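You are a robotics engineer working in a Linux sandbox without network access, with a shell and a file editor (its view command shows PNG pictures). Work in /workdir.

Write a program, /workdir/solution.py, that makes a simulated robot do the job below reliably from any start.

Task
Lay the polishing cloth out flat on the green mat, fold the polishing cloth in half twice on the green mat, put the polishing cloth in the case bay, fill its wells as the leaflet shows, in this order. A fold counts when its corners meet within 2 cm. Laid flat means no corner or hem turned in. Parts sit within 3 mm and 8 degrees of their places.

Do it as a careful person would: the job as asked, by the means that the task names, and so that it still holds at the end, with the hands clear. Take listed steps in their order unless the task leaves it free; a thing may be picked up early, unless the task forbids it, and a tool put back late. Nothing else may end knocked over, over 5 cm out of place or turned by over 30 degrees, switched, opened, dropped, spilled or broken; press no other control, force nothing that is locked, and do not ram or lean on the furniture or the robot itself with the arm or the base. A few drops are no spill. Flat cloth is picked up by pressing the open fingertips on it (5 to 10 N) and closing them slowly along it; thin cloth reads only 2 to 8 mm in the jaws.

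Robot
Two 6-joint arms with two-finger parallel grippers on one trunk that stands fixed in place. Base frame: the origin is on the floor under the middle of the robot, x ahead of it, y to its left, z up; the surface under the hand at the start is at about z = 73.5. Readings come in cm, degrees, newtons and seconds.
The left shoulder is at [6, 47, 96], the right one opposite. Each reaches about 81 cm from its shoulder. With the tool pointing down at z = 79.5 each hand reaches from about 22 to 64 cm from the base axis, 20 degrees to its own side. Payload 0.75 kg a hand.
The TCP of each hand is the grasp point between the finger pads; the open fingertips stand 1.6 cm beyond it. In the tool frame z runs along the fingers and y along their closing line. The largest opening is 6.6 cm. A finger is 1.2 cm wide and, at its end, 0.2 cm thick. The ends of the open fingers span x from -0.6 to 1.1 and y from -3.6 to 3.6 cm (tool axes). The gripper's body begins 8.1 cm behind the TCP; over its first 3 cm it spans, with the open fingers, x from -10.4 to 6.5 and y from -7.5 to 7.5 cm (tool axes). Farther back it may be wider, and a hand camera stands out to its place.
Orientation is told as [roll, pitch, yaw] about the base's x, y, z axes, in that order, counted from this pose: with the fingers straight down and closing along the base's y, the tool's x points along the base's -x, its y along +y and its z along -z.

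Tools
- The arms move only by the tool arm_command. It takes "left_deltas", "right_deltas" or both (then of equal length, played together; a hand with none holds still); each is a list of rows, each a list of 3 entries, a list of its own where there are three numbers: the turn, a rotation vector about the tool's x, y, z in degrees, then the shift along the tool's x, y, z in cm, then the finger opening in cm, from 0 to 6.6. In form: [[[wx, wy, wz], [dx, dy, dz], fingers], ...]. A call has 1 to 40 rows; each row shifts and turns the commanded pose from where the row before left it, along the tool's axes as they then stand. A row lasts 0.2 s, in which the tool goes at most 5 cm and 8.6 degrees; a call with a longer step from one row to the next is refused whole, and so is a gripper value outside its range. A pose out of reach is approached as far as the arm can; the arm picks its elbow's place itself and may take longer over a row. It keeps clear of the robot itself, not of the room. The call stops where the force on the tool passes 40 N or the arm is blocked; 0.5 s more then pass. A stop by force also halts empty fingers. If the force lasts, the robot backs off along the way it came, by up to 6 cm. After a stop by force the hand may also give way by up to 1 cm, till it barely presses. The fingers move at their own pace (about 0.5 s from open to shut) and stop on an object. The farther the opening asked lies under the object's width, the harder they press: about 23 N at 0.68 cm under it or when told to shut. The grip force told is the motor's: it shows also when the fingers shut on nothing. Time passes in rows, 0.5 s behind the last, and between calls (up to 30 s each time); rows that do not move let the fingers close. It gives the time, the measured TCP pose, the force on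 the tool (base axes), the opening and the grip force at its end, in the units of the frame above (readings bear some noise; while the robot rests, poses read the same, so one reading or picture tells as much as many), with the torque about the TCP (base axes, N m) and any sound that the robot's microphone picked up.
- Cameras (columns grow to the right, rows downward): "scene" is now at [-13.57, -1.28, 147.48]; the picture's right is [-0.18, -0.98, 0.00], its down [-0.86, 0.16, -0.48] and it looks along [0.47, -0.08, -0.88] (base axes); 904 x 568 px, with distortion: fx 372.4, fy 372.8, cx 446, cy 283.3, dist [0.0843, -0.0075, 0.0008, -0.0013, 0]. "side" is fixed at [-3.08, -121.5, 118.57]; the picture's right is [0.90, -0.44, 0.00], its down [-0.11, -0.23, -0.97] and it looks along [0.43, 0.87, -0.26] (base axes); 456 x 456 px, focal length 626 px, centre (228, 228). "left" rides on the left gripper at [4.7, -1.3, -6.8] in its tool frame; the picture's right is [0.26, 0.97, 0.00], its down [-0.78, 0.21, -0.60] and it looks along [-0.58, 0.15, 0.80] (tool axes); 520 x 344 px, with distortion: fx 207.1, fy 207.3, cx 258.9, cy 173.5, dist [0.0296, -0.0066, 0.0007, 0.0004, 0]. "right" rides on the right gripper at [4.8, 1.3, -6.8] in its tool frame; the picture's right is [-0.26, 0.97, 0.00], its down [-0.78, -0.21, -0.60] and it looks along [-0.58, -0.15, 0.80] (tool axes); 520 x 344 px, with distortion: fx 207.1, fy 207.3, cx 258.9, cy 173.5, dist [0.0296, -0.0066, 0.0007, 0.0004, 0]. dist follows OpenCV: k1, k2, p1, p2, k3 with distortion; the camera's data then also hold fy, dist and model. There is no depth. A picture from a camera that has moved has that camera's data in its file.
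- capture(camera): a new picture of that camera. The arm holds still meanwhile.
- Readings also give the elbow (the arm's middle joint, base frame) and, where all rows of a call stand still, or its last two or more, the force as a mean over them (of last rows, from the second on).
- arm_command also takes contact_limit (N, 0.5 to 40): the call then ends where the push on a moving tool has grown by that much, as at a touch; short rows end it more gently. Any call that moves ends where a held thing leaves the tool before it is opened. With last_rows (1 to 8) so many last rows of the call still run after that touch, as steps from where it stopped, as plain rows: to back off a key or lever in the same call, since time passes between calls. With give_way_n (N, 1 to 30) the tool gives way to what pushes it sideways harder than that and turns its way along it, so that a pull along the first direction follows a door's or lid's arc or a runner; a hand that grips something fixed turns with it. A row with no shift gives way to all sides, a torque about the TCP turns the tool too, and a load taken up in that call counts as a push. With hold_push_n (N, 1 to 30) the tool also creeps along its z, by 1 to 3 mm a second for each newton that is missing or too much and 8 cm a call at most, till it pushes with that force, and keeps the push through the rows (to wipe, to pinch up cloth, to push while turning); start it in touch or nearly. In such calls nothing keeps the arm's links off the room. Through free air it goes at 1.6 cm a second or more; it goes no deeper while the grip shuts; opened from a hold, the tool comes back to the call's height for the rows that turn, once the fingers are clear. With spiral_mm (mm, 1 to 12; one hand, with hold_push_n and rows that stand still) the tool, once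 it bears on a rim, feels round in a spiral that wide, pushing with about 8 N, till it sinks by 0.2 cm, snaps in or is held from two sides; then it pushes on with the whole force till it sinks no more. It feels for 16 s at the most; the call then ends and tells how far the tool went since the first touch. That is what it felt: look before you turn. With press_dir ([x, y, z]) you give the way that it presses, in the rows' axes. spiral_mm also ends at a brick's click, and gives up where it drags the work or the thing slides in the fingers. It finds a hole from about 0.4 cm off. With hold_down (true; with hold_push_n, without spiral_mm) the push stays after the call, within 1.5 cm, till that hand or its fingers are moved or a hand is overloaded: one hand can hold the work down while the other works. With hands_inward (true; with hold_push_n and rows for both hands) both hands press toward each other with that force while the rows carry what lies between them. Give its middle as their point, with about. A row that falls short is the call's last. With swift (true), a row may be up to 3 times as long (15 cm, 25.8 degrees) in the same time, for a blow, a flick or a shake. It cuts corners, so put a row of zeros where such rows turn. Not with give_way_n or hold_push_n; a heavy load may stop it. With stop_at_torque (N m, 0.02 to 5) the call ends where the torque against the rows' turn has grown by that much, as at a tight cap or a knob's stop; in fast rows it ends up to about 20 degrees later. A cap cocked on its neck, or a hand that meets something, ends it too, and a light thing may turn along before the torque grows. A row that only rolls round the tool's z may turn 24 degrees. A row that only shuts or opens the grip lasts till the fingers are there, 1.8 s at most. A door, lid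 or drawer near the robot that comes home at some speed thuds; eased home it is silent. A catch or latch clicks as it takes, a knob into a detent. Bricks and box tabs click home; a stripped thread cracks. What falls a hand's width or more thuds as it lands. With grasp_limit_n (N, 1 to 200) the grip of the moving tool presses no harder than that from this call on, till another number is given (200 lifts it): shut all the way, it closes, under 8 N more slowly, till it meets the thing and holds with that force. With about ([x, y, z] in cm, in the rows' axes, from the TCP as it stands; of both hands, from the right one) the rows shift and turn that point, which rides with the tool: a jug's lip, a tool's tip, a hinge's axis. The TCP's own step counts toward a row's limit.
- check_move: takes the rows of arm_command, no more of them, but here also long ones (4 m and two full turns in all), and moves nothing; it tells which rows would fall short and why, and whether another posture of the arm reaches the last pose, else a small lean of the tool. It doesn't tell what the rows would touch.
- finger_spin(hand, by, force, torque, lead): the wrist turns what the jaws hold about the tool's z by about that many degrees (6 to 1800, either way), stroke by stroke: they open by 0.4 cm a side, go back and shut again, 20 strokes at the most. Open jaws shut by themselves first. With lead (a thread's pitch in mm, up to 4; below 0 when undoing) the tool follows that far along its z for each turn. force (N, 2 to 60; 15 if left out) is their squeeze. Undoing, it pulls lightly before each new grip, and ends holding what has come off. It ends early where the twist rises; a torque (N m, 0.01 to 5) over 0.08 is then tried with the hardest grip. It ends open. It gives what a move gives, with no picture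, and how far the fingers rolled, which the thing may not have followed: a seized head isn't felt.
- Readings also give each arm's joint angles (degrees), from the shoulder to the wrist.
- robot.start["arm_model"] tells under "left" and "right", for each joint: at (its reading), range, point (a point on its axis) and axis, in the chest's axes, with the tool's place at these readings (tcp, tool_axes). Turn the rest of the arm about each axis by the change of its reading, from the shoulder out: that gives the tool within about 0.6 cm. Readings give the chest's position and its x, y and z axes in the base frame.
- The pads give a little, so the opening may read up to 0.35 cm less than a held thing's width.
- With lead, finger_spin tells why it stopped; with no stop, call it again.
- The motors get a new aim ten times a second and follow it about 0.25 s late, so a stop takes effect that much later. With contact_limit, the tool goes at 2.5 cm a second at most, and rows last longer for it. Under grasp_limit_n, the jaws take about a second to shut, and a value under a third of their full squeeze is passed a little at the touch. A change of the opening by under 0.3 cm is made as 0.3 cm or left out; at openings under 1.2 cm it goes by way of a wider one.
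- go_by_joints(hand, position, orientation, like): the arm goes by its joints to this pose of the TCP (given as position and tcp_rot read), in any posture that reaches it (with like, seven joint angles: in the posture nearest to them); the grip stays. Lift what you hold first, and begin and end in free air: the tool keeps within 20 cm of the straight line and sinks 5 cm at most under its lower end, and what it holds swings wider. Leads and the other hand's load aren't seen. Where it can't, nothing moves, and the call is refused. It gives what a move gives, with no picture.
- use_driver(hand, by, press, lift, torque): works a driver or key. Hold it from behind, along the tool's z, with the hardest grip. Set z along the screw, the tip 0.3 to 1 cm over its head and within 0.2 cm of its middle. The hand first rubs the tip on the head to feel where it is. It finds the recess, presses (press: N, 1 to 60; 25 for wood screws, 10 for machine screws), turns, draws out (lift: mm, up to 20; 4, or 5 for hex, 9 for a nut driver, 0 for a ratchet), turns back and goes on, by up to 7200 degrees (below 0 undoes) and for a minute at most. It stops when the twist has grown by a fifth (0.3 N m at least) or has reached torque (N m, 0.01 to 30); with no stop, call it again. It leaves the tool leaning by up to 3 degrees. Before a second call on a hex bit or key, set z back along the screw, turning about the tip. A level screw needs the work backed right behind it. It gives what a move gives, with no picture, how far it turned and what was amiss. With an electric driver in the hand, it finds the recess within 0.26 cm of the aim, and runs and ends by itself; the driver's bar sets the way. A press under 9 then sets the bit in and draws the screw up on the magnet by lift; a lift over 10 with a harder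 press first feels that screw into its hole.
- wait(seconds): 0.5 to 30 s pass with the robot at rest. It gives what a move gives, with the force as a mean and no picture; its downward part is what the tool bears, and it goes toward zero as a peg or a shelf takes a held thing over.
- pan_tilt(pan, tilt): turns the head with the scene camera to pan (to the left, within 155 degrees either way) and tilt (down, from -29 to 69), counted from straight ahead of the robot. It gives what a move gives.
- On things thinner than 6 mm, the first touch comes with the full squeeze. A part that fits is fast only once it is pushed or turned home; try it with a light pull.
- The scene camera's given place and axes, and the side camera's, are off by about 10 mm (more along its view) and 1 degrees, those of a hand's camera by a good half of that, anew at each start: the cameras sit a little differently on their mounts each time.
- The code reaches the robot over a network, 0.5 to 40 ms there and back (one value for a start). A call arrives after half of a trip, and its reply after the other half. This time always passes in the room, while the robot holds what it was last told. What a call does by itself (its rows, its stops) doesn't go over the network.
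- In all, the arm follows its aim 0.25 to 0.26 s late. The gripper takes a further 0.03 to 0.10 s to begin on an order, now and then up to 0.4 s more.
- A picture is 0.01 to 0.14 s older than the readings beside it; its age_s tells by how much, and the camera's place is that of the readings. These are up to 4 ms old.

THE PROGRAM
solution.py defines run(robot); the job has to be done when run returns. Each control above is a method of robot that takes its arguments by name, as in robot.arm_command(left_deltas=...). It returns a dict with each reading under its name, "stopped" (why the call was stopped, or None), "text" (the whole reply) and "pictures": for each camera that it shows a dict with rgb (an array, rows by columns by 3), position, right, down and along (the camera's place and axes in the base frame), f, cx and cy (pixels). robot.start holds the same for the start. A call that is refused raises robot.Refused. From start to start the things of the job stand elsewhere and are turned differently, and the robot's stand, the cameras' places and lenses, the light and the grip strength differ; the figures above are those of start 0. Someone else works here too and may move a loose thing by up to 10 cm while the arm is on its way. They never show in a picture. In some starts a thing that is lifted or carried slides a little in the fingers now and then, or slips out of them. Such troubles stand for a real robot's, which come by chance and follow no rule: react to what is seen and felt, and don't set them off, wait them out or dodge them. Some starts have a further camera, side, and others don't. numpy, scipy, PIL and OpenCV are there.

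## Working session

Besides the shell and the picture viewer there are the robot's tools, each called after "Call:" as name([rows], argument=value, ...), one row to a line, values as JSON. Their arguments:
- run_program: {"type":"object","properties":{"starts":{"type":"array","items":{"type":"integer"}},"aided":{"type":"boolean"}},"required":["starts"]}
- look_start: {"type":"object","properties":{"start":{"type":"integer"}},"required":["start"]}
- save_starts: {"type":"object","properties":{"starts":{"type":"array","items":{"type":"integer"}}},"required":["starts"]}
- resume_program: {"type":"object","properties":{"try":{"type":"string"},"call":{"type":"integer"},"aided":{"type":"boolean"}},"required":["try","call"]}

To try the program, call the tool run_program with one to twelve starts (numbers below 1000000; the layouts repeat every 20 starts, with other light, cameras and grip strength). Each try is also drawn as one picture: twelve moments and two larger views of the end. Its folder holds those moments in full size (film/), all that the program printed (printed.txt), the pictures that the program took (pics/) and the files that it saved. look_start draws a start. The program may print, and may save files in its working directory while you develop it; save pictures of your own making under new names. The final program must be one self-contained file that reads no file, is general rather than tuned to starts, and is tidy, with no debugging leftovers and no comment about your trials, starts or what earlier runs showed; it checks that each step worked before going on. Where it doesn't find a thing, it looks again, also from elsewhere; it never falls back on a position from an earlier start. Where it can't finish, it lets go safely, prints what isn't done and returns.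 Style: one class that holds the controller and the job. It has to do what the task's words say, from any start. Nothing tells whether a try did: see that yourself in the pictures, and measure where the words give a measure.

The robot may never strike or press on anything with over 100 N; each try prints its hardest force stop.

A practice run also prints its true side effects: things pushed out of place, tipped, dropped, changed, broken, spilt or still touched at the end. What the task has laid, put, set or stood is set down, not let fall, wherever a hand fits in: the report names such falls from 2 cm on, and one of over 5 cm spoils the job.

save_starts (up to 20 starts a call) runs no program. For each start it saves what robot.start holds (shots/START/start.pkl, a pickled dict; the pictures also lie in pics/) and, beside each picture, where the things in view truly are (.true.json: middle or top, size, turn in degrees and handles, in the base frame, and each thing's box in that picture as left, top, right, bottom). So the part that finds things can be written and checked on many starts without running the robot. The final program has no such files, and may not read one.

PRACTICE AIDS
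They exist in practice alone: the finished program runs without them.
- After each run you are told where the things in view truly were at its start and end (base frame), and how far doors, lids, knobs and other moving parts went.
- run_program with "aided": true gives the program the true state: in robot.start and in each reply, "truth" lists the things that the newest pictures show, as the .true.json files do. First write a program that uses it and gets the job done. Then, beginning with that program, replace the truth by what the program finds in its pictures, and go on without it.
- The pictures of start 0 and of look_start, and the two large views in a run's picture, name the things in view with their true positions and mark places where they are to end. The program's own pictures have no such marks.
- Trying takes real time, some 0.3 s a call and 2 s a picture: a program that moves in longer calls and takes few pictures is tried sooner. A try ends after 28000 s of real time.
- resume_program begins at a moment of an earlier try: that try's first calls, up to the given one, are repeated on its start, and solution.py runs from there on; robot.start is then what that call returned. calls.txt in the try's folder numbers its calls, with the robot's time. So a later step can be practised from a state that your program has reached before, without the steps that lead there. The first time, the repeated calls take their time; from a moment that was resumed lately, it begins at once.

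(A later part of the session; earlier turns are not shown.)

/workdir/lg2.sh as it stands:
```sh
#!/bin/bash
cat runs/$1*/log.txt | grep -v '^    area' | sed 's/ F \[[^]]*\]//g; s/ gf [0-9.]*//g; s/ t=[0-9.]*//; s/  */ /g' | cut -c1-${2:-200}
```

```bash
cd /workdir && for r in runs/119_*; do echo "$r: $(grep -a -E '^(\[[0-9]+\] )?R (var|p |fold_again|stow)' $r/log.txt | sed 's/^\[[0-9]*\] //; s/^R //; s/ t=[0-9.]*//; s/lnrf.*//' | tr '\n' '|' | cut -c1-300)"; done; grep -l -i slow tmp/*.py src_*/*.py | head; for r in runs/120_*; do echo "$r $(grep -a -E 'R fold_once|fold1 gaps' $r/log.txt | cut -c1-70 | tr '\n' '|')"; done; for r in 805 808 811 801 807 809; do echo == $r; grep -a -A14 "R bare" runs/120_start$r/log.txt | grep -a -E "hem |miss|down off|STOP|pinch" | cut -c1-330 | head -7; done
```

```text
runs/119_start780: var 1.0 4.0 1.0 gaps 0.8 0.2|p l0.16 r0.00|p r0.19|fold_again True 0.19 a313 [20.  21.6] SP 18.48 @227 #5|
runs/119_start782: var 0.8 3.0 1.2 gaps 0.7 0.5|fold_again False - a446 [15.2 30.4]  @197 #6|
runs/119_start783: var 1.0 4.0 1.0 gaps 0.9 1.0|p l0.35 r0.27|fold_again True 0.35/0.27 a231 [16.5 17. ] SP 11.55 @198 #5|stow_cloth False 0.19 a237 [16.3 17.4] SP 11.05 @249 #6|stow_cloth False 0.19 a243 [16.8 18.3] SP 11.70 @297 #7|
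runs/119_start784: var 0.8 3.0 1.2 gaps 0.7 0.3|p l0.15 r0.18|fold_again True 0.15/0.18 a277 [17.8 21.7] SP 16.18 @205 #5|
runs/119_start786: var 1.0 4.0 1.0 gaps 0.9 0.4|p l0.18 r0.18|fold_again True 0.18/0.18 a251 [17.3 18.1] SP 8.97 @194 #5|stow_cloth False 0.18 a247 [17.  17.4] SP 8.47 @240 #6|stow_cloth False 0.18 a256 [17.8 18.2] SP 10.47 @287 #7|
runs/119_start787: 
runs/119_start790: var 1.0 4.0 1.0 gaps 1.2 0.5|p l0.20 r0.23|fold_again True 0.20/0.23 a297 [16.8 23.8] SP 22.63 @200 #5|
runs/119_start791: var 0.8 3.0 1.2 gaps 0.6 0.3|p l0.19 r0.00|p r0.00|fold_again False 0.00 a429 [15.5 29.6]  @220 #5|
runs/119_start793: var 1.0 4.0 1.0 gaps 0.6 0.7|p l0.19 r0.19|fold_again True 0.19/0.19 a278 [16.5 21.7] SP 19.18 @250 #7|
runs/119_start796: var 0.8 3.0 1.2 gaps 0.8 0.4|p l0.17 r0.17|fold_again True 0.17/0.17 a247 [17.  18.1] SP 14.47 @227 #6|stow_cloth False 0.17 a245 [17.6 17.9] SP 15.12 @278 #7|stow_cloth False 0.20 a249 [17.4 18.8] SP 15.30 @330 #8|
runs/119_start797: var 1.0 4.0 1.0 gaps 1.0 0.7|p l0.19 r0.19|fold_again True 0.19/0.19 a236 [15.9 16.9] SP 2.50 @250 #6|stow_cloth False 0.16 a238 [16.2 16.6] SP 2.86 @303 #7|stow_cloth False 0.00 a246 [16.3 16.7] SP 3.16 @349 #8|
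runs/119_start799: var 0.8 3.0 1.2 gaps 0.6 0.9|p l0.18 r0.18|fold_again True 0.18/0.18 a261 [16.9 18.8] SP 13.17 @198 #5|stow_cloth False 0.18 a257 [16.8 18.8] SP 13.36 @249 #6|stow_cloth False 0.21 a254 [17.  19.2] SP 13.81 @301 #7|
tmp/exp_e.py
runs/120_start800 R fold_once True 0.23 a452 [15.6 31.1]  @176 #4|fold1 gaps 1.1 3.3|R fold_once True 0.23/0.20 a447 [15.1 30.7]  @425 #10|fold1 gaps 1.2 1.0|
runs/120_start801 R fold_once True 0.23 a450 [15.3 30.3]  @248 #6|fold1 gaps 0.3 0.4|
runs/120_start802 R fold_once True 0.22/0.22 a450 [15.4 30.2]  @215 #6|fold1 gaps 0.9 0.4|
runs/120_start803 R fold_once True 0.20/0.24 a431 [14.9 30.2]  @154 #4|fold1 gaps 1.1 0.8|R fold_once True 0.23/0.26 a443 [15.4 30.1]  @328 #8|fold1 gaps 0.7 0.3|
runs/120_start804 R fold_once True 0.23 a439 [15.2 30.1]  @174 #4|fold1 gaps 1.0 0.7|
runs/120_start805 R fold_once True 0.26/0.26 a443 [15.3 30.2]  @376 #10|fold1 gaps 0.7 0.7|
runs/120_start806 R fold_once True 0.28/0.28 a444 [15.2 30.2]  @188 #5|fold1 gaps 0.9 0.3|
runs/120_start807 R fold_once True 0.29/0.22 a445 [15.2 30.4]  @162 #4|fold1 gaps 0.3 0.7|R fold_once True 0.50/0.26 a434 [15.2 30.2]  @331 #8|fold1 gaps 0.2 3.6|
runs/120_start808 R fold_once True 0.25/0.27 a441 [15.1 30.2]  @207 #6|fold1 gaps 0.8 0.3|R fold_once True 0.21/0.23 a432 [14.7 30.7]  @379 #10|fold1 gaps 1.6 2.4|
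runs/120_start809 R fold_once True 0.24 a442 [15.1 30.3]  @180 #4|fold1 gaps 0.7 0.4|R fold_once True 0.25/0.22 a415 [14.5 30.8]  @358 #8|fold1 gaps 1.4 3.0|
runs/120_start810 R fold_once True 0.23/0.27 a442 [15.1 30.3]  @168 #4|fold1 gaps 0.7 0.4|
runs/120_start811 R fold_once True 0.21/0.24 a441 [15.2 30.5]  @258 #7|fold1 gaps 0.7 0.9|
== 805
[319] hem [-3.29 -3.46  0.1 ] fold [-18.04  -3.46   0.1 ] width 14.75 t=401.2
[329] miss [array([-0.11,  0.13]), array([-0.22, -0.44])] t=408.9
[330] miss [array([-0.1 ,  0.13]), array([-0.08,  0.05])] t=411.2
[332] down off [array([ 0.12, -0.14,  0.17]), array([ 0.1 , -0.03,  0.16])] t=412.8 | l at [-3.3 -3.6  0.3] lag [-0.5 -0.1 -1.4] yaw -0 lean 2 F [-13.9, 10.0, 16.1] op 4.3 gf 1.3 | r at [-17.3  -3.5   0.6] lag [-0.5 -0.8 -2.1] yaw 20 lean 41 F [-5.3, -13.3, 13.3] op 4.37 gf 1.5
  [334] STOP stopped in row 6 (left hand): the held thing left the tool; the commanded pose is now the measured one
[335] pinch t=417.1 | l at [-3.2 -3.1  2. ] lag [-0. -0. -0.] yaw -0 lean 1 F [0.2, 0.5, 0.0] op 0.0 gf 20.4 | r at [-17.6  -3.9   1. ] lag [-0. -0. -0.] yaw 20 lean 39 F [-3.9, -11.8, 2.4] op 0.23 gf 25.7
[350] miss [array([-0.12,  0.06]), array([-0.15, -0.24])] t=437.7
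== 808
[185] hem [1.77 3.17 0.1 ] fold [-12.87   2.77   0.1 ] width 14.65 t=228.3
[194] miss [array([-0.01, -0.09]), array([-0.06, -0.37])] t=235.2
  [195] STOP stopped in row 5 (right hand): the held thing left the tool; the commanded pose is now the measured one
[196] miss [array([-0.04, -0.02]), array([ 0.27, -0.29])] t=238.7
[201] down off [array([ 0.17, -0.13,  0.09]), array([-0.17,  0.13,  0.24])] t=243.9 | l at [1.8 3.  0.2] lag [-0.3  0.3 -1.7] yaw 1 lean 7 F [-14.9, 15.4, 15.1] op 4.28 gf 1.4 | r at [-12.4   2.9   0.6] lag [ 0.1 -0.3 -1.2] yaw 1 lean 30 F [-5.6, -14.1, 12.4] op 4.33 gf 2.1
[204] pinch t=248.1 | l at [1.5 3.2 1.7] lag [ 0.1 -0.1  1.1] yaw 2 lean 6 F [15.8, -16.3, -4.8] op 0.17 gf 33.1 | r at [-12.4   2.1   1.7] lag [0.2 0.6 1.3] yaw 2 lean 30 F [0.0, 0.1, -6.0] op 0.0 gf 22.8
[218] miss [array([ 0.16, -0.02]), array([ 0.19, -0.15])] t=268.1
== 811
[225] hem [-3.18 -2.18  0.1 ] fold [-17.73  -2.94   0.1 ] width 14.57 t=278.9
[235] miss [array([-0.18,  0.2 ]), array([-0.06, -0.52])] t=286.8
  [236] STOP stopped in row 4 (right hand): the held thing left the tool; the commanded pose is now the measured one
[237] miss [array([-0.26,  0.25]), array([ 0.28, -0.07])] t=290.2
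[238] down off [array([-0.09,  0.07,  0.16]), array([-0.27,  0.09,  0.11])] t=292.5 | l at [-3.4 -2.1  0.3] lag [-0.3  0.1 -1.4] yaw 3 lean 1 F [-13.7, 11.5, 12.7] op 4.35 gf 1.7 | r at [-17.4  -2.8   0.4] lag [ 0.1 -0.6 -1.8] yaw 4 lean 27 F [-9.1, -19.3, 15.4] op 4.38 gf 3.3
[241] pinch t=296.4 | l at [-3.6 -1.5  1.4] lag [ 0.3 -0.7  1.3] yaw 3 lean 1 F [1.0, -0.6, -5.5] op 0.0 gf 22.2 | r at [-17.   -3.3   1.8] lag [-0.1  0.4  1.2] yaw 3 lean 26 F [-1.2, -4.4, -3.5] op 0.24 gf 32.9
[256] miss [array([ 0.13, -0.04]), array([-0.24, -0.02])] t=316.7
== 801
[219] hem [-2.96 -1.89  0.1 ] fold [-17.74  -2.44   0.1 ] width 14.79 t=271.9
[229] miss [array([-0.08, -0.05]), array([-0.41, -0.75])] t=279.6
[230] miss [array([-0.07, -0.05]), array([-0.11,  0.23])] t=282.2
[231] down off [array([0.07, 0.05, 0.04]), array([ 0.07, -0.22,  0.06])] t=284.5 | l at [-3.  -1.8  0.1] lag [-0.3  0.3 -1.3] yaw 2 lean 0 F [-6.4, 4.6, 13.6] op 4.29 gf 0.1 | r at [-17.1  -2.6   0.5] lag [-0.8 -0.2 -1.9] yaw 22 lean 42 F [-5.0, -15.0, 15.0] op 4.32 gf 2.1
[234] pinch t=288.4 | l at [-3.2 -1.5  1.3] lag [ 0.2 -0.4  1.4] yaw 2 lean 1 F [6.0, -3.8, -5.7] op 0.2 gf 19.2 | r at [-16.7  -3.1   1.5] lag [-0.4  0.7  1.5] yaw 22 lean 40 F [4.0, 10.0, -7.6] op 0.2 gf 29.1
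[249] miss [array([0.02, 0.06]), array([-0.32, -0.18])] t=309.3
[267] miss [array([-0.02,  0.2 ]), array([-0.18,  0.01])] t=328.2
== 807
[144] hem [-3.52  0.33  0.1 ] fold [-17.35  -0.21   0.1 ] width 13.84 t=184.9
[153] miss [array([-0.21, -0.07]), array([-0.14,  0.09])] t=191.7
[154] miss [array([0.01, 0.16]), array([-0.14,  0.12])] t=194.1
[154] down off [array([-0.01, -0.16,  0.02]), array([ 0.14, -0.12,  0.21])] t=194.1 | r at [-3.6  0.2  0.2] lag [-0.4  0.2 -1.2] yaw 2 lean 7 F [-6.7, -6.9, 12.4] op 4.35 gf 2.2 | l at [-16.6  -0.3   0.6] lag [-0.2  0.6 -1.8] yaw 2 lean 35 F [-4.1, 7.5, 14.2] op 4.32 gf 1.8
[157] pinch t=197.8 | r at [-4.  -0.4  1. ] lag [0.3 0.7 1.7] yaw 2 lean 5 F [3.3, 4.3, -4.2] op 0.14 gf 19.6 | l at [-16.5   0.4   1.7] lag [-0.2 -0.6  1.2] yaw 2 lean 34 F [0.3, -0.3, -5.8] op 0.19 gf 32.8
[173] miss [array([-0.16,  0.18]), array([-0.27, -0.31])] t=219.0
[191] miss [array([-0.12,  0.15]), array([0.08, 0.08])] t=238.6
== 809
[166] hem [1.01 2.32 0.1 ] fold [-13.47   1.76   0.1 ] width 14.49 t=201.6
[175] miss [array([0.04, 0.03]), array([-0.15, -0.3 ])] t=208.9
[176] miss [array([0.03, 0.04]), array([-0.02, -0.12])] t=211.3
[176] down off [array([-0.03, -0.04, -0.  ]), array([0.02, 0.12, 0.14])] t=211.3 | l at [0.9 2.3 0.1] lag [-0.3  0.1 -1.5] yaw 2 lean 0 F [-3.8, 5.0, 16.6] op 4.31 gf 0.9 | r at [-12.8   1.9   0.5] lag [-0.5 -0.2 -1.7] yaw 2 lean 26 F [-8.8, -20.3, 15.9] op 4.23 gf 0.0
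[179] pinch t=215.0 | l at [0.3 2.9 1.1] lag [ 0.6 -0.6  1.6] yaw 2 lean 2 F [-1.1, 0.3, -5.1] op 0.16 gf 33.1 | r at [-12.7   1.4   1.9] lag [-0.1  0.3  1. ] yaw 2 lean 26 F [7.5, 19.5, -5.7] op 0.19 gf 30.2
[196] miss [array([-0.38,  0.3 ]), array([-0.25, -0.44])] t=237.3
[197] miss [array([-0.03,  0.03]), array([-0.07, -0.04])] t=239.6
```

```bash
cd /workdir && sed -n '/def strip_spots/,/def take_sides/p;/def take_strip/,/def fold_again/p' tmp/50_fold_sweep.py; tail -32 runs/120_start805/log.txt | cut -c1-300
```

```text
    def strip_spots(self, edges):
        """Where the hands take the once folded cloth's {hand: (edge, inward)} without meeting each other.

        Gives (effort, {hand: spot}); the effort is endless where they do not get there together.
        """
        for least in (28, 32, 36):
            spots = {h: self.sweep_spot(h, *edges[h], least) for h in HANDS}
            if None not in spots.values() and self.hands_apart(*spots.values()) > 1:
                return sum(lean_of(axes) + 60 * abs(np.cross(axes[:, 1], edges[h][1])[2]) for h, (_, axes) in spots.items()), spots
        return np.inf, None

    def strip_edges(self, hem, fold):
        """The middles of the strip's hems and fold, shared between the hands the easier way, as {hand: (edge, inward)}."""
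        across = unit(hem - fold)
        return min(({h: (hem, -across), OTHER[h]: (fold, across)} for h in HANDS), key=lambda edges: self.strip_spots(edges)[0])

    def take_sides(self, sight):
    def take_strip(self, sight):
        """Take the once folded cloth across its middle; gives the heading from its fold to its hems, or None."""
        hem, fold = ((self.box_corner(sight, way)["tip"] + self.box_corner(sight, -way)["tip"]) / 2 for way in (45, 135))
        edges = self.strip_edges(hem, fold)
        spots = self.strip_spots(edges)[1]
        if spots is None:
            return None
        self.trace("R spots %s" % ["%.0f/%.0f" % (yaw_of(a), lean_of(a)) for _, a in spots.values()], [])
        self.approach({h: (point + vec(0, 7 * SIDE[h], 12), axes) for h, (point, axes) in spots.items()}, OPEN)
        for h in HANDS:
            self.look_placed(h)
        for _ in range(2):
            hands = [h for h in HANDS if not self.holds(h)]
            self.play(self.route([{h: (spots[h][0] + UP * 4.5, spots[h][1], self.GAP) for h in hands}] * 3, 3))
            for h in hands:
                edge = self.edge_near(self.look(h), *edges[h])
                spots[h] = (spots[h][0] + (0 if edge is None else edge - edges[h][0]), spots[h][1])
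                edges[h] = (edges[h][0] if edge is None else edge, edges[h][1])
            if self.sweep({h: spots[h] for h in hands}, {h: edges[h][1] for h in hands}):
                return heading(hem - fold)
        return None

    def fold_again(self, sight):
R fold_once True 0.26/0.26 a443 [15.3 30.2]  @376 #10
fold1 gaps 0.7 0.7
R gaps 0.7 0.7
[297] far left scene [-2.91 -3.46  0.1 ] [-17.9   -3.46   0.1 ] t=381.4
[314] slid 1.9,18 1.8,12 1.1,9 0.8,9 0.7,11 0.5,10 0.3,11  t=395.7 | l at [-6.  -3.9  0.3] lag [-3.  -1.8 -1.4] yaw 2 lean 2 F [8.9, 1.3, 11.5] op 4.65 gf 1.3
[317] R bare 1.35 t=399.4
[319] hem [-3.29 -3.46  0.1 ] fold [-18.04  -3.46   0.1 ] width 14.75 t=401.2
[329] miss [array([-0.11,  0.13]), array([-0.22, -0.44])] t=408.9
[330] miss [array([-0.1 ,  0.13]), array([-0.08,  0.05])] t=411.2
[332] down off [array([ 0.12, -0.14,  0.17]), array([ 0.1 , -0.03,  0.16])] t=412.8 | l at [-3.3 -3.6  0.3] lag [-0.5 -0.1 -1.4] yaw -0 lean 2 F [-13.9, 10.0, 16.1] op 4.3 gf 1.3 | r at [-17.3  -3.5   0.6] lag [-0.5 -0.8 -2.1] yaw 20 lean 41 F [-5.3, -13.3, 13.3] op 4.37 gf 1.5
  [334] STOP stopped in row 6 (left hand): the held thing left the tool; the commanded pose is now the measured one
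R p l0.00 r0.23
[335] pinch t=417.1 | l at [-3.2 -3.1  2. ] lag [-0. -0. -0.] yaw -0 lean 1 F [0.2, 0.5, 0.0] op 0.0 gf 20.4 | r at [-17.6  -3.9   1. ] lag [-0. -0. -0.] yaw 20 lean 39 F [-3.9, -11.8, 2.4] op 0.23 gf 25.7
[340] SNAP 11 see t=425.9 [[-3.8, 9.9, 0.1], [-4.3, -18.6, 0.3], [-4.6, -18.5, 0.4], [-4.2, 9.5, 0.6]] top 75.7 open 0.48
    area 405 sides 15.5 28.3 over 0.3 | [-3.3  9.9] y-134 a87 b0.4 r16,30 d0.2 | [-19.  -17.6] y40 a86 b0.5 r16,25 d0.5 | [ -4.2 -18.3] y133 a94 b0.4 r29,15 d0.6 | [-18.6   9.3] y-40 a85 b0.5 r14,16 d0.7
R fold_again False 0.00/0.23 a405 [15.5 28.3]  @426 #11
R unfold-strip
[350] miss [array([-0.12,  0.06]), array([-0.15, -0.24])] t=437.7
[355] slid 3.8,14/3.7,13 3.4,10/3.4,8 1.0,9/1.8,8 0.2,9/0.8,7 0.2,8  t=442.4 | l at [-8.2  5.   0.3] lag [-2.2 -0.9 -1.6] yaw -27 lean 3 F [12.0, -0.8, 9.0] op 0.0 gf 20.1 | r at [ -9.1 -13.5   0.4] lag [-2.9  0.8 -1.8] yaw 16 lean 23 F [11.7, 4.6, 6.9] op 0.0 gf 20.7
R A-fail@445/-
[359] SNAP 12 see t=450.7 [[-3.8, 9.9, 0.4], [-4.3, -18.6, 0.3], [-7.1, -15.5, 1.4], [-7.2, 7.0, 0.2]] top 77.0 open 0.48
    area 407 sides 15.5 28.4 over 0.2 | [-3.1 10. ] y-133 a86 b0.4 r17,30 d0.3 | [ -4.2 -18.4] y132 a95 b0.3 r29,15 d0.3 | [-18.6   9.3] y-38 a88 b0.5 r14,16 d0.5 | [-18.8 -17.7] y43 a90 b0.5 r16,30 d0.5
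[359] flat? area 407 hems [28.4 15.5 27.  14.6] angles [86. 88. 90. 95.] blunt [0.4 0.5 0.5 0.3] over 0.2 t=450.7
[359] hem (np.float64(5.3), np.float64(1.0)) t=450.7
[373] miss [array([0.02, 0.  ]), array([ 0.04, -0.11])] t=464.0
[373] down off [array([-0.02, -0.  ,  0.11]), array([-0.04,  0.11, -0.2 ])] t=464.0 | l at [-18.1   8.6   0.1] lag [-0.4  0.2 -1.2] yaw -39 lean 1 F [-3.8, 1.6, 15.1] op 4.58 gf 0.4 | r at [-18.4 -17.1  -0.2] lag [-0.1 -0.5 -1.7] yaw 41 lean 1 F [-5.7, -7.1, 16.3] op 4.63 gf 0.8
[376] pinch t=468.0 | l at [-18.4   8.9   2.2] lag [ 0.3 -0.3  0.4] yaw -40 lean 0 F [-0.8, 0.8, -5.8] op 0.16 gf 26.4 | r at [-18.5 -17.7   1.3] lag [0.1 0.6 1.3] yaw 41 lean 1 F [0.2, 1.2, -4.8] op 0.13 gf 26.3
[389] hang 29.1 way 1 t=482.8 | l at [-5.4 14.2 35.9] lag [0.9 2.7 0.1] yaw -48 lean 25 F [10.5, -14.0, 3.6] op 0.16 gf 26.3 | r at [ -6.2 -15.2  35.2] lag [ 1.7 -1.4  0.8] yaw 47 lean 50 F [-2.3, 3.0, -3.1] op 0.13 gf 25.6
[392] laid t=492.6 | l at [-30.7  12.8   1.8] lag [-0.7  0.6 -0.6] yaw -45 lean 2 F [1.2, -4.2, 3.5] op 0.16 gf 25.4 | r at [-31.1 -15.9   2.1] lag [-0.2 -0.7 -0.9] yaw 46 lean 2 F [1.9, 3.5, 2.7] op 0.13 gf 26.3
R B@496/29.1
[400] SNAP 13 see t=502.2 [[-24.6, 16.5, -73.1], [-18.3, -1.0, -71.2], [-21.5, -10.1, -73.6], [-27.7, 5.8, -73.6]] top 4.0 open 0.38
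Not done: lay the cloth flat; fold it twice; put it in the bay; seat the dust blower; seat the lens spray; seat the dusting brush; seat the swab tube; seat the grease pot; seat the green filter; seat the red filter
```

```bash
cd /workdir && grep -n -i -B3 -A8 slow tmp/exp_e.py | cut -c1-260 | head -60; ls -la --time-style=full-iso tmp/exp_e.py; for r in 801 807 809 803; do echo == $r; grep -a -m1 -A12 "R unfold-strip" runs/120_start$r/log.txt | cut -c1-250; done; grep -a -B12 "A-fail@354\|A-fail@380" runs/120_start80[79]/log.txt | cut -c1-280 | grep -a -v "SNAP\|area\|flat"
```

```text
2-class Z(X):
3-    LIMIT=400
4-    def draw_back(s,sight): print('R back'); return super().draw_back(sight)
5:    def trial(s,shift,opening,inset,slow,nopen):
6-        c=s.corners(); o=np.argsort(c[:,1]); R_,L_=c[o[:2]],c[o[2:]]
7-        lowR,lowL=R_[np.argmin(R_[:,2])],L_[np.argmin(L_[:,2])]
8-        sight=s.sight
9-        if shift==0:
10-            hem,fold=((s.box_corner(sight,w)['tip']+s.box_corner(sight,-w)['tip'])/2 for w in (45,135)); across=unit(hem-fold)
11-        else:
12-            sg=np.sign(shift); end=lowL if sg>0 else lowR; f=s.box_corner(sight,135*sg)['tip']; across=unit(at_height(end-f,0)); v=np.cross(UP,across)
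13-            hem=at_height(end,MAT_Z+.1)-v*sg*7.45; fold=hem-across*15
--
33-        D={h:s.pose(h)[0] for h in HANDS}; F=[s.reading[h+'_ft_force'][2] for h in HANDS]; O=[s.reading[h+'_opening'] for h in HANDS]
34-        eased=lambda f:{h:(A[h][0]+UP*.6*s.pressing_step(h,spots[h][0]),A[h][1],max(0,f*{far:opening,near:nopen}[h])) for h in HANDS}
35-        A={h:s.aim(h) for h in HANDS}
36:        ok=s.play(s.route([eased(f) for f in ((.88,.76,.64,.52,.4,0,0) if slow else (0,0))]))
37-        if not ok:
38-            s.press({h:p for h,(p,_) in spots.items()},13); s.grip({h:[0,0] for h in HANDS})
39-        s.play(s.route([{h:(p+UP*2.6,a,0) for h,(p,a) in spots.items()}],.8)); s.grip({h:[0] for h in HANDS})
40-        ops=[s.reading[h+'_opening'] for h in HANDS]; v=np.cross(UP,across)
41-        for h in HANDS: s.shot(h,'%d %s %.2f'%(START,h[0],s.reading[h+'_opening']),half=100)
42:        print('R T sh%+d open %.1f in %.1f slow %d OP %.2f | nopen %.1f OP %.2f | bare %.1f farin %.2f nearin %.2f lat %.2f %.2f F %.0f %.0f ln %.0f %s'%(shift,opening,inset,slow,ops[0],nopen,ops[1],bare,(hem-D[far])@across,(D[near]-fold)@across,(D[far]-hem
43-        s.play(s.route([{h:(at_height(s.aim(h)[0],MAT_Z+.5),s.aim(h)[1],None) for h in HANDS}],1.5)); s.let_go(*HANDS); s.see_cloth()
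44-    def do_cloth(s):
45-        sight=s.lay_flat(0)
46-        if START%20 in (1,5): return False
47-        s.LIMIT=330; s.fold_heading=-90; sight=s.attempt(s.fold_once,sight)
48-        if not 425<sight['area']<460: return False
49-        k=START//2
50-        for i,shift in enumerate((0,-1,1)):
-rw-r--r-- 1 agent agent 3880 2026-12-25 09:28:07.670662032 +0000 tmp/exp_e.py
== 801
R unfold-strip
[249] miss [array([0.02, 0.06]), array([-0.32, -0.18])] t=309.3
[253] slid 3.7,18/3.9,13 3.7,14/3.7,13 1.2,11/1.3,10 0.8,8  t=313.3 | l at [-7.   6.4  0.2] lag [-2.5 -0.7 -1.2] yaw -29 lean 2 F [11.9, -1.0, 10.1] op 0.0 gf 23.0 | r at [ -8.4 -10.6   0.3] lag [-3.7  0.6 -2.3] yaw 55 lean 24 F [11.5, 6.9, 8.0] op 0
[267] miss [array([-0.02,  0.2 ]), array([-0.18,  0.01])] t=328.2
[267] down off [array([ 0.02, -0.2 , -0.01]), array([ 0.18, -0.01,  0.04])] t=328.2 | l at [-2.9 10.4 -0. ] lag [-0.4  0.4 -1.1] yaw 43 lean 1 F [-2.3, -0.2, 12.8] op 4.62 gf 1.3 | r at [ -4.3 -14.4   0. ] lag [-0.7 -0.  -2. ] yaw 104 lean 27 F [-14.
  [268] STOP stopped in row 2 (left hand): the force on the tool passed its limit at 40 N (the readings are from after the stop); the commanded pose is now the measured one
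[274] pinch t=334.4 | l at [-3.5 10.9  1.6] lag [ 0.6 -0.4  1. ] yaw 43 lean 1 F [-1.1, -0.2, -5.9] op 0.1 gf 29.2 | r at [ -4.4 -14.8   1.4] lag [-0.   0.4  1.2] yaw 103 lean 25 F [10.4, 8.7, -6.0] op 0.1 gf 29.4
  [275] STOP stopped in row 5 (right hand): the held thing left the tool; the commanded pose is now the measured one
R A-fail@337/-
[279] dragged t=354.2 | l at [-12.4 -11.4   0.2] lag [-0.6 -0.6  0.1] yaw -117 lean 1 F [-7.4, 12.1, 2.1] op 0.07 gf 29.5
[284] SNAP 8 see t=363.8 [[-13.2, -11.8, 0.9], [5.5, 10.3, 0.2], [-4.2, 18.5, 0.5], [-6.6, 14.7, 1.7]] top 77.4 open 0.41
    area 347 sides 17.1 36.8 over 5.8 | [9.2 9. ] y-180 a79 b0.4 r5,32 d0.8 | [-3.3 24.2] y-61 a79 b0.9 r7,5 d2.3 | [-12.4 -11.1] y63 a37 b1.0 r32,30 d3.8
[284] flat? area 347 hems [36.8 16.8 36.2 17.1] angles [90. 79. 90. 90.] blunt [4.  0.9 4.  4. ] over 5.8 t=363.8
== 807
R unfold-strip
[173] miss [array([-0.16,  0.18]), array([-0.27, -0.31])] t=219.0
[177] slid 3.8,16/3.8,15 3.7,13/3.8,15 1.5,10/1.5,12 0.2,9  t=223.1 | l at [-7.7  8.3  0.2] lag [-3.  -0.6 -1.7] yaw -46 lean 5 F [12.5, -5.2, 10.2] op 0.0 gf 25.9 | r at [-6.1 -7.3  0.2] lag [-3.1  1.1 -1.5] yaw 38 lean 3 F [13.6, 3.1, 10.3] op 0.0 
[191] miss [array([-0.12,  0.15]), array([0.08, 0.08])] t=238.6
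[191] down off [array([ 0.12, -0.15, -0.04]), array([-0.08, -0.08,  0.02])] t=238.6 | l at [-3.4 12.2 -0. ] lag [-0.1  0.5 -1.6] yaw 42 lean 0 F [-3.2, 2.6, 14.8] op 4.69 gf 3.2 | r at [ -4.  -12.7   0. ] lag [-0.5  0.4 -1.3] yaw -45 lean 0 F [-14.2,
[194] pinch t=242.4 | l at [-3.9 12.6  1.1] lag [ 0.4 -0.2  1.5] yaw 42 lean 2 F [0.5, -0.7, -5.0] op 0.16 gf 33.2 | r at [ -4.  -12.8   1.5] lag [0.1 0.1 1.1] yaw -45 lean 1 F [9.1, 7.3, -5.4] op 0.08 gf 32.9
[206] hang 29.0 way -1 t=254.6 | l at [-15.3  15.6  32.7] lag [1.3 2.1 0.3] yaw 43 lean 25 F [6.0, -19.8, 3.1] op 0.14 gf 32.9 | r at [-14.8 -13.6  32.8] lag [ 0.8 -1.4  0.2] yaw -44 lean 25 F [5.3, 14.1, 0.7] op 0.06 gf 33.0
[208] laid t=262.8 | l at [10.4 13.8  0.8] lag [ 0.1  1.  -0.5] yaw 45 lean 24 F [1.0, -2.0, 4.2] op 0.14 gf 33.4 | r at [ 10.5 -14.2   0.6] lag [ 0.  -0.7 -0.3] yaw -45 lean 14 F [3.0, 3.3, 3.0] op 0.06 gf 32.7
R A@266/29.0
[212] SNAP 6 see t=270.4 [[10.5, 14.6, 0.1], [11.3, -14.4, 0.1], [-18.3, -15.5, 0.1], [-18.2, 14.1, 0.4]] top 74.9 open 0.97
    area 850 sides 29.7 30.0 over 0.1 | [ 11.6 -14.3] y140 a86 b0.3 r24,32 d0.1 | [-17.9 -15.4] y46 a92 b0.1 r31,32 d0.2 | [10.8 14.4] y-132 a85 b0.3 r32,32 d0.2 | [-17.9  14.2] y-47 a93 b0.2 r31,31 d0.2
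[212] flat? area 850 hems [28.7 28.6 29.6 29.5] angles [85. 93. 92. 86.] blunt [0.3 0.2 0.1 0.3] over 0.1 t=270.4
R pull
== 809
R unfold-strip
[196] miss [array([-0.38,  0.3 ]), array([-0.25, -0.44])] t=237.3
[197] miss [array([-0.03,  0.03]), array([-0.07, -0.04])] t=239.6
[203] slid 3.8,16/3.8,14 3.3,13/3.8,13 0.6,10/1.5,12 0.6,12 0.5,9 0.2,9  t=245.0 | l at [-4.  10.9  0.3] lag [-2.  -0.4 -1.3] yaw -34 lean 3 F [11.4, -1.9, 9.7] op 0.0 gf 22.8 | r at [-3.6 -5.6  0.2] lag [-3.1  0.7 -1.8] yaw 52 lean 14 F [12.2, 7.1, 
[218] miss [array([-0.1 ,  0.04]), array([-0.32, -0.31])] t=265.8
[218] down off [array([ 0.1 , -0.04, -0.03]), array([0.32, 0.31, 0.59])] t=265.8 | l at [-0.1 14.3 -0. ] lag [-0.3 -0.1 -1.1] yaw 50 lean 0 F [-5.5, 4.9, 17.0] op 4.68 gf 2.5 | r at [ 1.  -9.5  0.6] lag [-0.5 -1.  -2.9] yaw -20 lean 17 F [0.3, 1.4, 1
[221] pinch t=269.7 | l at [-0.7 14.6  1.6] lag [ 0.4 -0.3  1. ] yaw 50 lean 1 F [4.0, -3.2, -4.7] op 0.13 gf 32.8 | r at [ 0.1 -9.9  1.2] lag [0.5 0.2 1.4] yaw -19 lean 16 F [1.5, 2.6, -5.5] op 0.13 gf 32.7
[232] hang 27.5 way -1 t=281.4 | l at [-15.1  16.7  33.1] lag [ 1.1  1.9 -0.1] yaw 43 lean 26 F [4.0, -19.9, 3.3] op 0.13 gf 32.9 | r at [-15.6 -11.1  33. ] lag [ 1.6 -1.5  0. ] yaw -24 lean 26 F [5.7, 21.3, 2.2] op 0.16 gf 33.5
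[234] laid t=289.4 | l at [ 9.9 15.6  0.4] lag [ 0.6  1.  -0.1] yaw 44 lean 1 F [-13.1, 3.8, 3.0] op 0.13 gf 33.4 | r at [  9.8 -10.5   1.5] lag [ 0.7 -1.2 -1.2] yaw -24 lean 23 F [2.4, 4.4, 2.7] op 0.12 gf 32.9
R A@293/27.5
[238] SNAP 6 see t=297.1 [[10.6, 16.2, 1.0], [9.7, -10.7, 0.2], [-18.5, -13.2, 0.1], [-18.8, 16.6, 0.1]] top 75.4 open 0.96
    area 841 sides 29.9 29.9 over 0.6 | [10.  15.9] y-135 a90 b0.1 r32,31 d0.1 | [-18.7  16.5] y-48 a92 b0.3 r30,32 d0.2 | [-18.3 -13.4] y48 a89 b0.4 r31,31 d0.4 | [10.9 -9.9] y152 a118 b0.2 r30,5 d1.5
[238] flat? area 841 hems [25.9 28.7 29.9 29.5] angles [ 90.  92.  89. 118.] blunt [0.1 0.3 0.4 0.2] over 0.6 t=297.1
== 803
R unfold-strip
[126] miss [array([-0.16,  0.21]), array([0.12, 0.05])] t=164.3
[130] slid 3.8,13/3.8,14 3.6,11/3.5,13 0.9,9/1.2,10 0.3,9  t=168.3 | l at [-3.6 10.6  0.2] lag [-2.1 -0.7 -1.1] yaw -35 lean 2 F [10.5, -1.2, 8.3] op 0.0 gf 19.9 | r at [-4.3 -9.9  0.2] lag [-2.9  0.7 -1.4] yaw 50 lean 2 F [13.1, 5.8, 9.8] op 0.0 gf 
[143] miss [array([ 0.16, -0.06]), array([-0.02, -0.16])] t=182.4
[143] down off [array([-0.16,  0.06,  0.01]), array([ 0.02,  0.16, -0.04])] t=182.4 | l at [-0.9 14.7  0. ] lag [ 0.1 -0.  -1. ] yaw 48 lean 1 F [-12.8, 9.7, 15.6] op 4.43 gf 0.1 | r at [ -1.  -13.2  -0. ] lag [ 0.1 -0.2 -0.9] yaw 136 lean 0 F [-13.7
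[146] pinch t=186.1 | l at [-1.1 14.5  1.8] lag [0.3 0.1 0.8] yaw 48 lean 1 F [7.9, -6.0, -4.9] op 0.14 gf 26.1 | r at [ -1.2 -13.4   1.5] lag [0.2 0.  1.1] yaw 136 lean 1 F [12.3, 13.1, -5.1] op 0.19 gf 5.9
  [159] STOP stopped in row 1 (right hand): the held thing left the tool; the commanded pose is now the measured one
[159] hang 33.1 way -1 t=199.4 | l at [-14.1  18.6  33. ] lag [0. 0. 0.] yaw 45 lean 25 F [1.1, -0.4, 2.3] op 0.14 gf 26.4 | r at [-13.8 -14.7  32.7] lag [0. 0. 0.] yaw 135 lean 25 F [3.0, 2.7, 1.5] op 0.0 gf 0.1
R A-fail@199/33.1
[163] dragged t=215.3 | l at [-10.8 -10.9   0.4] lag [-0.5 -0.2 -0.1] yaw -116 lean 6 F [-1.9, 5.7, 2.8] op 0.13 gf 25.5
[168] SNAP 5 see t=223.4 [[-10.7, -11.1, 0.2], [4.4, 12.6, 0.1], [-0.2, 19.2, -0.1], [6.6, 12.1, 0.1]] top 76.4 open 0.4
    area 341 sides 16.8 35.5 over 6.1 | [ 6.8 11.4] y180 a100 b0.2 r10,32 d0.5 | [-0.4 25. ] y-108 a101 b0.5 r4,5 d1.8 | [-6.4 23.8] y-68 a137 b0.1 r6,4 d2.6 | [-10.3 -10.6] y69 a30 b1.5 r31,30 d5.3
[168] flat? area 341 hems [35.5 13.3 34.7 16.5] angles [ 90. 137.  30.  90.] blunt [4.  0.1 1.5 4. ] over 6.1 t=223.4
runs/120_start807/log.txt-[249] miss [array([-0.34,  0.28]), array([0.14, 0.05])] t=309.5
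runs/120_start807/log.txt-[249] down off [array([ 0.34, -0.28,  0.1 ]), array([-0.14, -0.05,  0.04])] t=309.5 | l at [-2.  12.7  0.2] lag [-0.5  0.5 -2.3] yaw -104 lean 1 F [-9.6, 8.2, 18.6] op 4.66 gf 2.8 | r at [ -2.9 -14.    0.1] lag [-0.2  0.3 -1.3] yaw 76 lean 0 F [-13.6, -7
runs/120_start807/log.txt-[252] pinch t=313.5 | l at [-3.  12.7  1.3] lag [0.7 0.2 1.4] yaw -105 lean 2 F [-0.1, -1.8, -3.7] op 0.5 gf 6.0 | r at [ -3.2 -13.8   1.8] lag [ 0.4 -0.1  0.9] yaw 77 lean 1 F [7.3, 6.5, -5.5] op 0.26 gf 8.7
runs/120_start807/log.txt-[252] strip at [-16.6  -1.    0. ] cost 28 t=313.5
runs/120_start807/log.txt-[258] laid t=324.1 | l at [-16.2  12.    1.5] lag [-0.4  0.2 -0.5] yaw -90 lean 1 F [-5.6, 7.7, 3.2] op 0.48 gf 5.7 | r at [-16.2 -14.5   1.3] lag [-0.4  0.3 -0.3] yaw 90 lean 1 F [-5.1, -4.7, 2.6] op 0.26 gf 9.2
runs/120_start807/log.txt-R fold_once True 0.50/0.26 a434 [15.2 30.2]  @331 #8
runs/120_start807/log.txt-fold1 gaps 0.2 3.6
runs/120_start807/log.txt-R unfold-strip
runs/120_start807/log.txt-[272] miss [array([-0.09,  0.05]), array([-0.01, -0.07])] t=342.4
runs/120_start807/log.txt-[276] slid 3.8,15/3.8,18 3.8,17/3.7,17 1.9,10/1.4,13 1.5,9  t=346.6 | l at [-7.4  9.2  0.2] lag [-3.5 -1.4 -1.5] yaw -44 lean 5 F [14.1, -3.1, 8.4] op 0.0 gf 25.5 | r at [ -7.1 -10.9   0.2] lag [-3.1  1.1 -1.8] yaw 35 lean 3 F [13.3, 2.6, 11.2] op 0.0 gf
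runs/120_start807/log.txt:R A-fail@354/-
--
runs/120_start809/log.txt-[274] miss [array([0.01, 0.05]), array([-0.08, -0.1 ])] t=335.5
runs/120_start809/log.txt-[274] down off [array([-0.01, -0.05,  0.01]), array([0.08, 0.1 , 0.21])] t=335.5 | l at [-1.6 13.7  0.1] lag [-0.2 -0.2 -0.9] yaw -106 lean 0 F [-13.3, 11.2, 19.0] op 4.77 gf 0.1 | r at [ -3.1 -13.1   0.3] lag [-0.3 -0.3 -2.2] yaw 74 lean 1 F [-6.4, -8.7
runs/120_start809/log.txt-[277] pinch t=339.6 | l at [-1.7 13.6  1.9] lag [0.1 0.1 0.8] yaw -106 lean 0 F [9.8, -8.4, -5.7] op 0.25 gf 33.0 | r at [ -4.  -13.2   1.6] lag [ 0.9 -0.1  1.1] yaw 75 lean 1 F [-0.2, 1.2, -5.6] op 0.22 gf 33.4
runs/120_start809/log.txt-[277] strip at [-12.11   2.     0.  ] cost 16 t=339.6
runs/120_start809/log.txt-[283] laid t=350.6 | l at [-12.   15.4   1.1] lag [-0.1 -0.1 -0.1] yaw -90 lean 0 F [-5.7, 6.2, 3.0] op 0.25 gf 33.5 | r at [-12.1 -11.3   1.6] lag [-0.   0.1 -0.6] yaw 90 lean 1 F [-5.6, -9.6, 1.9] op 0.22 gf 33.1
runs/120_start809/log.txt-R fold_once True 0.25/0.22 a415 [14.5 30.8]  @358 #8
runs/120_start809/log.txt-fold1 gaps 1.4 3.0
runs/120_start809/log.txt-R unfold-strip
runs/120_start809/log.txt-[297] miss [array([-0.02,  0.07]), array([ 0.13, -0.03])] t=368.9
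runs/120_start809/log.txt-[302] slid 3.8,14/3.7,11 3.7,12/2.9,9 1.1,5/0.3,8 0.3,8 0.2,4  t=373.4 | l at [-6.  12.6  0.2] lag [-1.7 -0.5 -0.8] yaw -33 lean 1 F [10.9, -4.0, 4.4] op 0.0 gf 22.5 | r at [-3.6 -7.4  0.3] lag [-2.   0.3 -1.4] yaw 53 lean 10 F [13.8, 9.7, 5.4] op 0.0 gf
runs/120_start809/log.txt:R A-fail@380/-
```

```bash
cd /workdir && python3 sq.py 4 19 120_start800:3,4 120_start807:7,8 120_start808:9,10 120_start809:7,8 120_start803:3,4 120_start808:7 120_start809:5; for x in 800:4 807:8 808:10 809:8 803:4; do r=${x%:*}; k=${x#*:}; grep -a -A1 "SNAP $((k-1)) \|SNAP $k " runs/120_start$r/log.txt | cut -c1-230; done
```

```text
[99] SNAP 3 see t=129.8 [[-18.7, 15.9, 0.1], [-17.7, -13.4, 0.3], [11.3, -13.4, 0.5], [10.7, 16.2, 0.1]] top 74.5 open 1.0
    area 864 sides 29.8 30.1 over 0.0 | [ 11.4 -13.2] y139 a88 b0.1 r32,30 d0.0 | [10.9 16.4] y-133 a86 b0.4 r32,32 d0.4 | [-18.5  15.8] y-43 a93 b0.4 r30,31 d0.4 | [-17.5 -13.6] y47 a96 b0.3 r30,30 d0.4
--
[141] SNAP 4 see t=176.2 [[-2.5, 13.8, 0.1], [-3.7, -14.8, 0.1], [-3.5, -14.0, 0.9], [-5.3, 15.6, 0.1]] top 75.0 open 0.52
    area 452 sides 15.6 31.1 over -0.6 | [-18.   14.8] y-42 a91 b0.4 r32,14 d0.3 | [-17.6 -15.7] y47 a91 b0.5 r15,32 d0.7 | [ -2.9 -14.7] y140 a97 b0.5 r32,15 d0.7 | [-2.3 13.2] y-149 a116 b0.1 r1,31 d2.4
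[235] SNAP 7 see t=295.7 [[12.5, 14.4, 0.1], [12.1, -15.3, 0.1], [-17.6, -15.0, 0.1], [-16.9, 14.3, 0.3]] top 74.6 open 1.0
    area 874 sides 29.9 30.2 over -1.0 | [-17.5 -15.1] y43 a87 b0.4 r32,32 d0.2 | [-16.8  14.4] y-44 a87 b0.4 r6,32 d0.2 | [12.7 14.5] y-133 a87 b0.4 r32,32 d0.2 | [ 12.4 -15.5] y135 a83 b0.5 r32,32 d0.6
--
[262] SNAP 8 see t=330.8 [[-2.9, 14.0, 0.1], [-3.0, -15.7, 0.3], [-3.0, -15.8, 0.1], [-6.5, 13.6, 0.1]] top 75.4 open 0.5
    area 434 sides 15.2 30.2 over -0.9 | [-2.7 14.1] y-133 a91 b0.3 r15,31 d0.1 | [ -2.5 -15.8] y135 a95 b0.4 r31,14 d0.4 | [-16.1 -16.1] y50 a105 b0.3 r14,7 d0.7 | [-17.   13.2] y-45 a111 b0.2 r5,7 d1.4
[279] SNAP 9 see t=341.7 [[12.2, 14.3, 0.6], [12.5, -15.4, 0.1], [-17.3, -15.6, 0.1], [-17.4, 14.1, 0.1]] top 74.4 open 0.99
    area 879 sides 29.9 30.2 over -1.0 | [-17.  -15.7] y47 a88 b0.3 r32,32 d0.0 | [-17.3  14.1] y-45 a89 b0.3 r32,32 d0.0 | [ 12.5 -15.4] y134 a91 b0.2 r32,32 d0.1 | [12.5 14.4] y-135 a83 b0.3 r32,32 d0.2
--
[306] SNAP 10 see t=378.8 [[1.3, 18.5, 0.7], [1.6, -11.3, 0.1], [0.2, -12.1, 0.4], [-0.9, 17.7, 0.1]] top 76.3 open 0.52
    area 432 sides 14.7 30.7 over -0.0 | [ 1.6 18.6] y-133 a87 b0.4 r14,32 d0.2 | [-12.6 -12. ] y44 a93 b0.4 r14,31 d0.4 | [-11.5  17.6] y-44 a118 b0.3 r8,6 d1.5 | [  1.6 -11.7] y137 a102 b0.6 r30,1 d2.6
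[261] SNAP 7 see t=323.9 [[13.2, 13.4, 0.5], [11.2, -15.8, 0.7], [-18.0, -13.2, 0.1], [-16.1, 16.0, 0.1]] top 74.4 open 1.0
    area 874 sides 30.1 30.3 over -0.6 | [-17.8 -13.3] y41 a89 b0.2 r32,32 d0.0 | [-15.9  16. ] y-51 a91 b0.2 r30,32 d0.1 | [13.3 13.8] y-141 a91 b0.2 r31,32 d0.1 | [ 12.1 -15.8] y135 a83 b0.3 r20,32 d0.3
--
[287] SNAP 8 see t=357.6 [[-0.6, 17.4, 0.7], [0.3, -11.7, 1.2], [-0.3, -12.7, 0.4], [-3.2, 15.9, 1.1]] top 75.5 open 0.48
    area 415 sides 14.5 30.8 over -0.6 | [-13.  -12.7] y47 a93 b0.3 r15,30 d0.2 | [-13.9  15.9] y-30 a102 b0.3 r12,7 d0.6 | [-0.9 17.7] y-129 a109 b0.1 r10,8 d0.9 | [  1.3 -12.1] y145 a96 b0.6 r32,1 d2.3
[90] SNAP 3 see t=120.7 [[-16.9, 17.5, 0.1], [-16.4, -11.7, 0.2], [13.2, -12.1, 0.5], [12.7, 17.7, 0.5]] top 74.2 open 1.0
    area 875 sides 30.0 30.1 over -0.7 | [-16.7  17.5] y-45 a90 b0.2 r31,32 d0.1 | [ 13.5 -12.2] y138 a85 b0.3 r32,32 d0.1 | [-16.3 -11.9] y46 a91 b0.4 r32,32 d0.3 | [13.5 17.8] y-139 a78 b0.5 r32,10 d0.8
--
[117] SNAP 4 see t=153.8 [[-0.1, 15.4, 0.1], [-0.4, -13.7, 0.1], [-0.1, -14.6, 0.6], [0.3, 15.2, 0.8]] top 75.0 open 0.51
    area 431 sides 14.9 30.2 over -3.1 | [  0.4 -14.7] y133 a87 b0.2 r32,17 d0.0 | [-13.3  15.3] y-50 a89 b0.3 r31,11 d0.1 | [-14.3 -14.4] y42 a89 b0.4 r16,32 d0.3 | [ 1.1 15.4] y-136 a85 b0.4 r16,32 d0.5
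```

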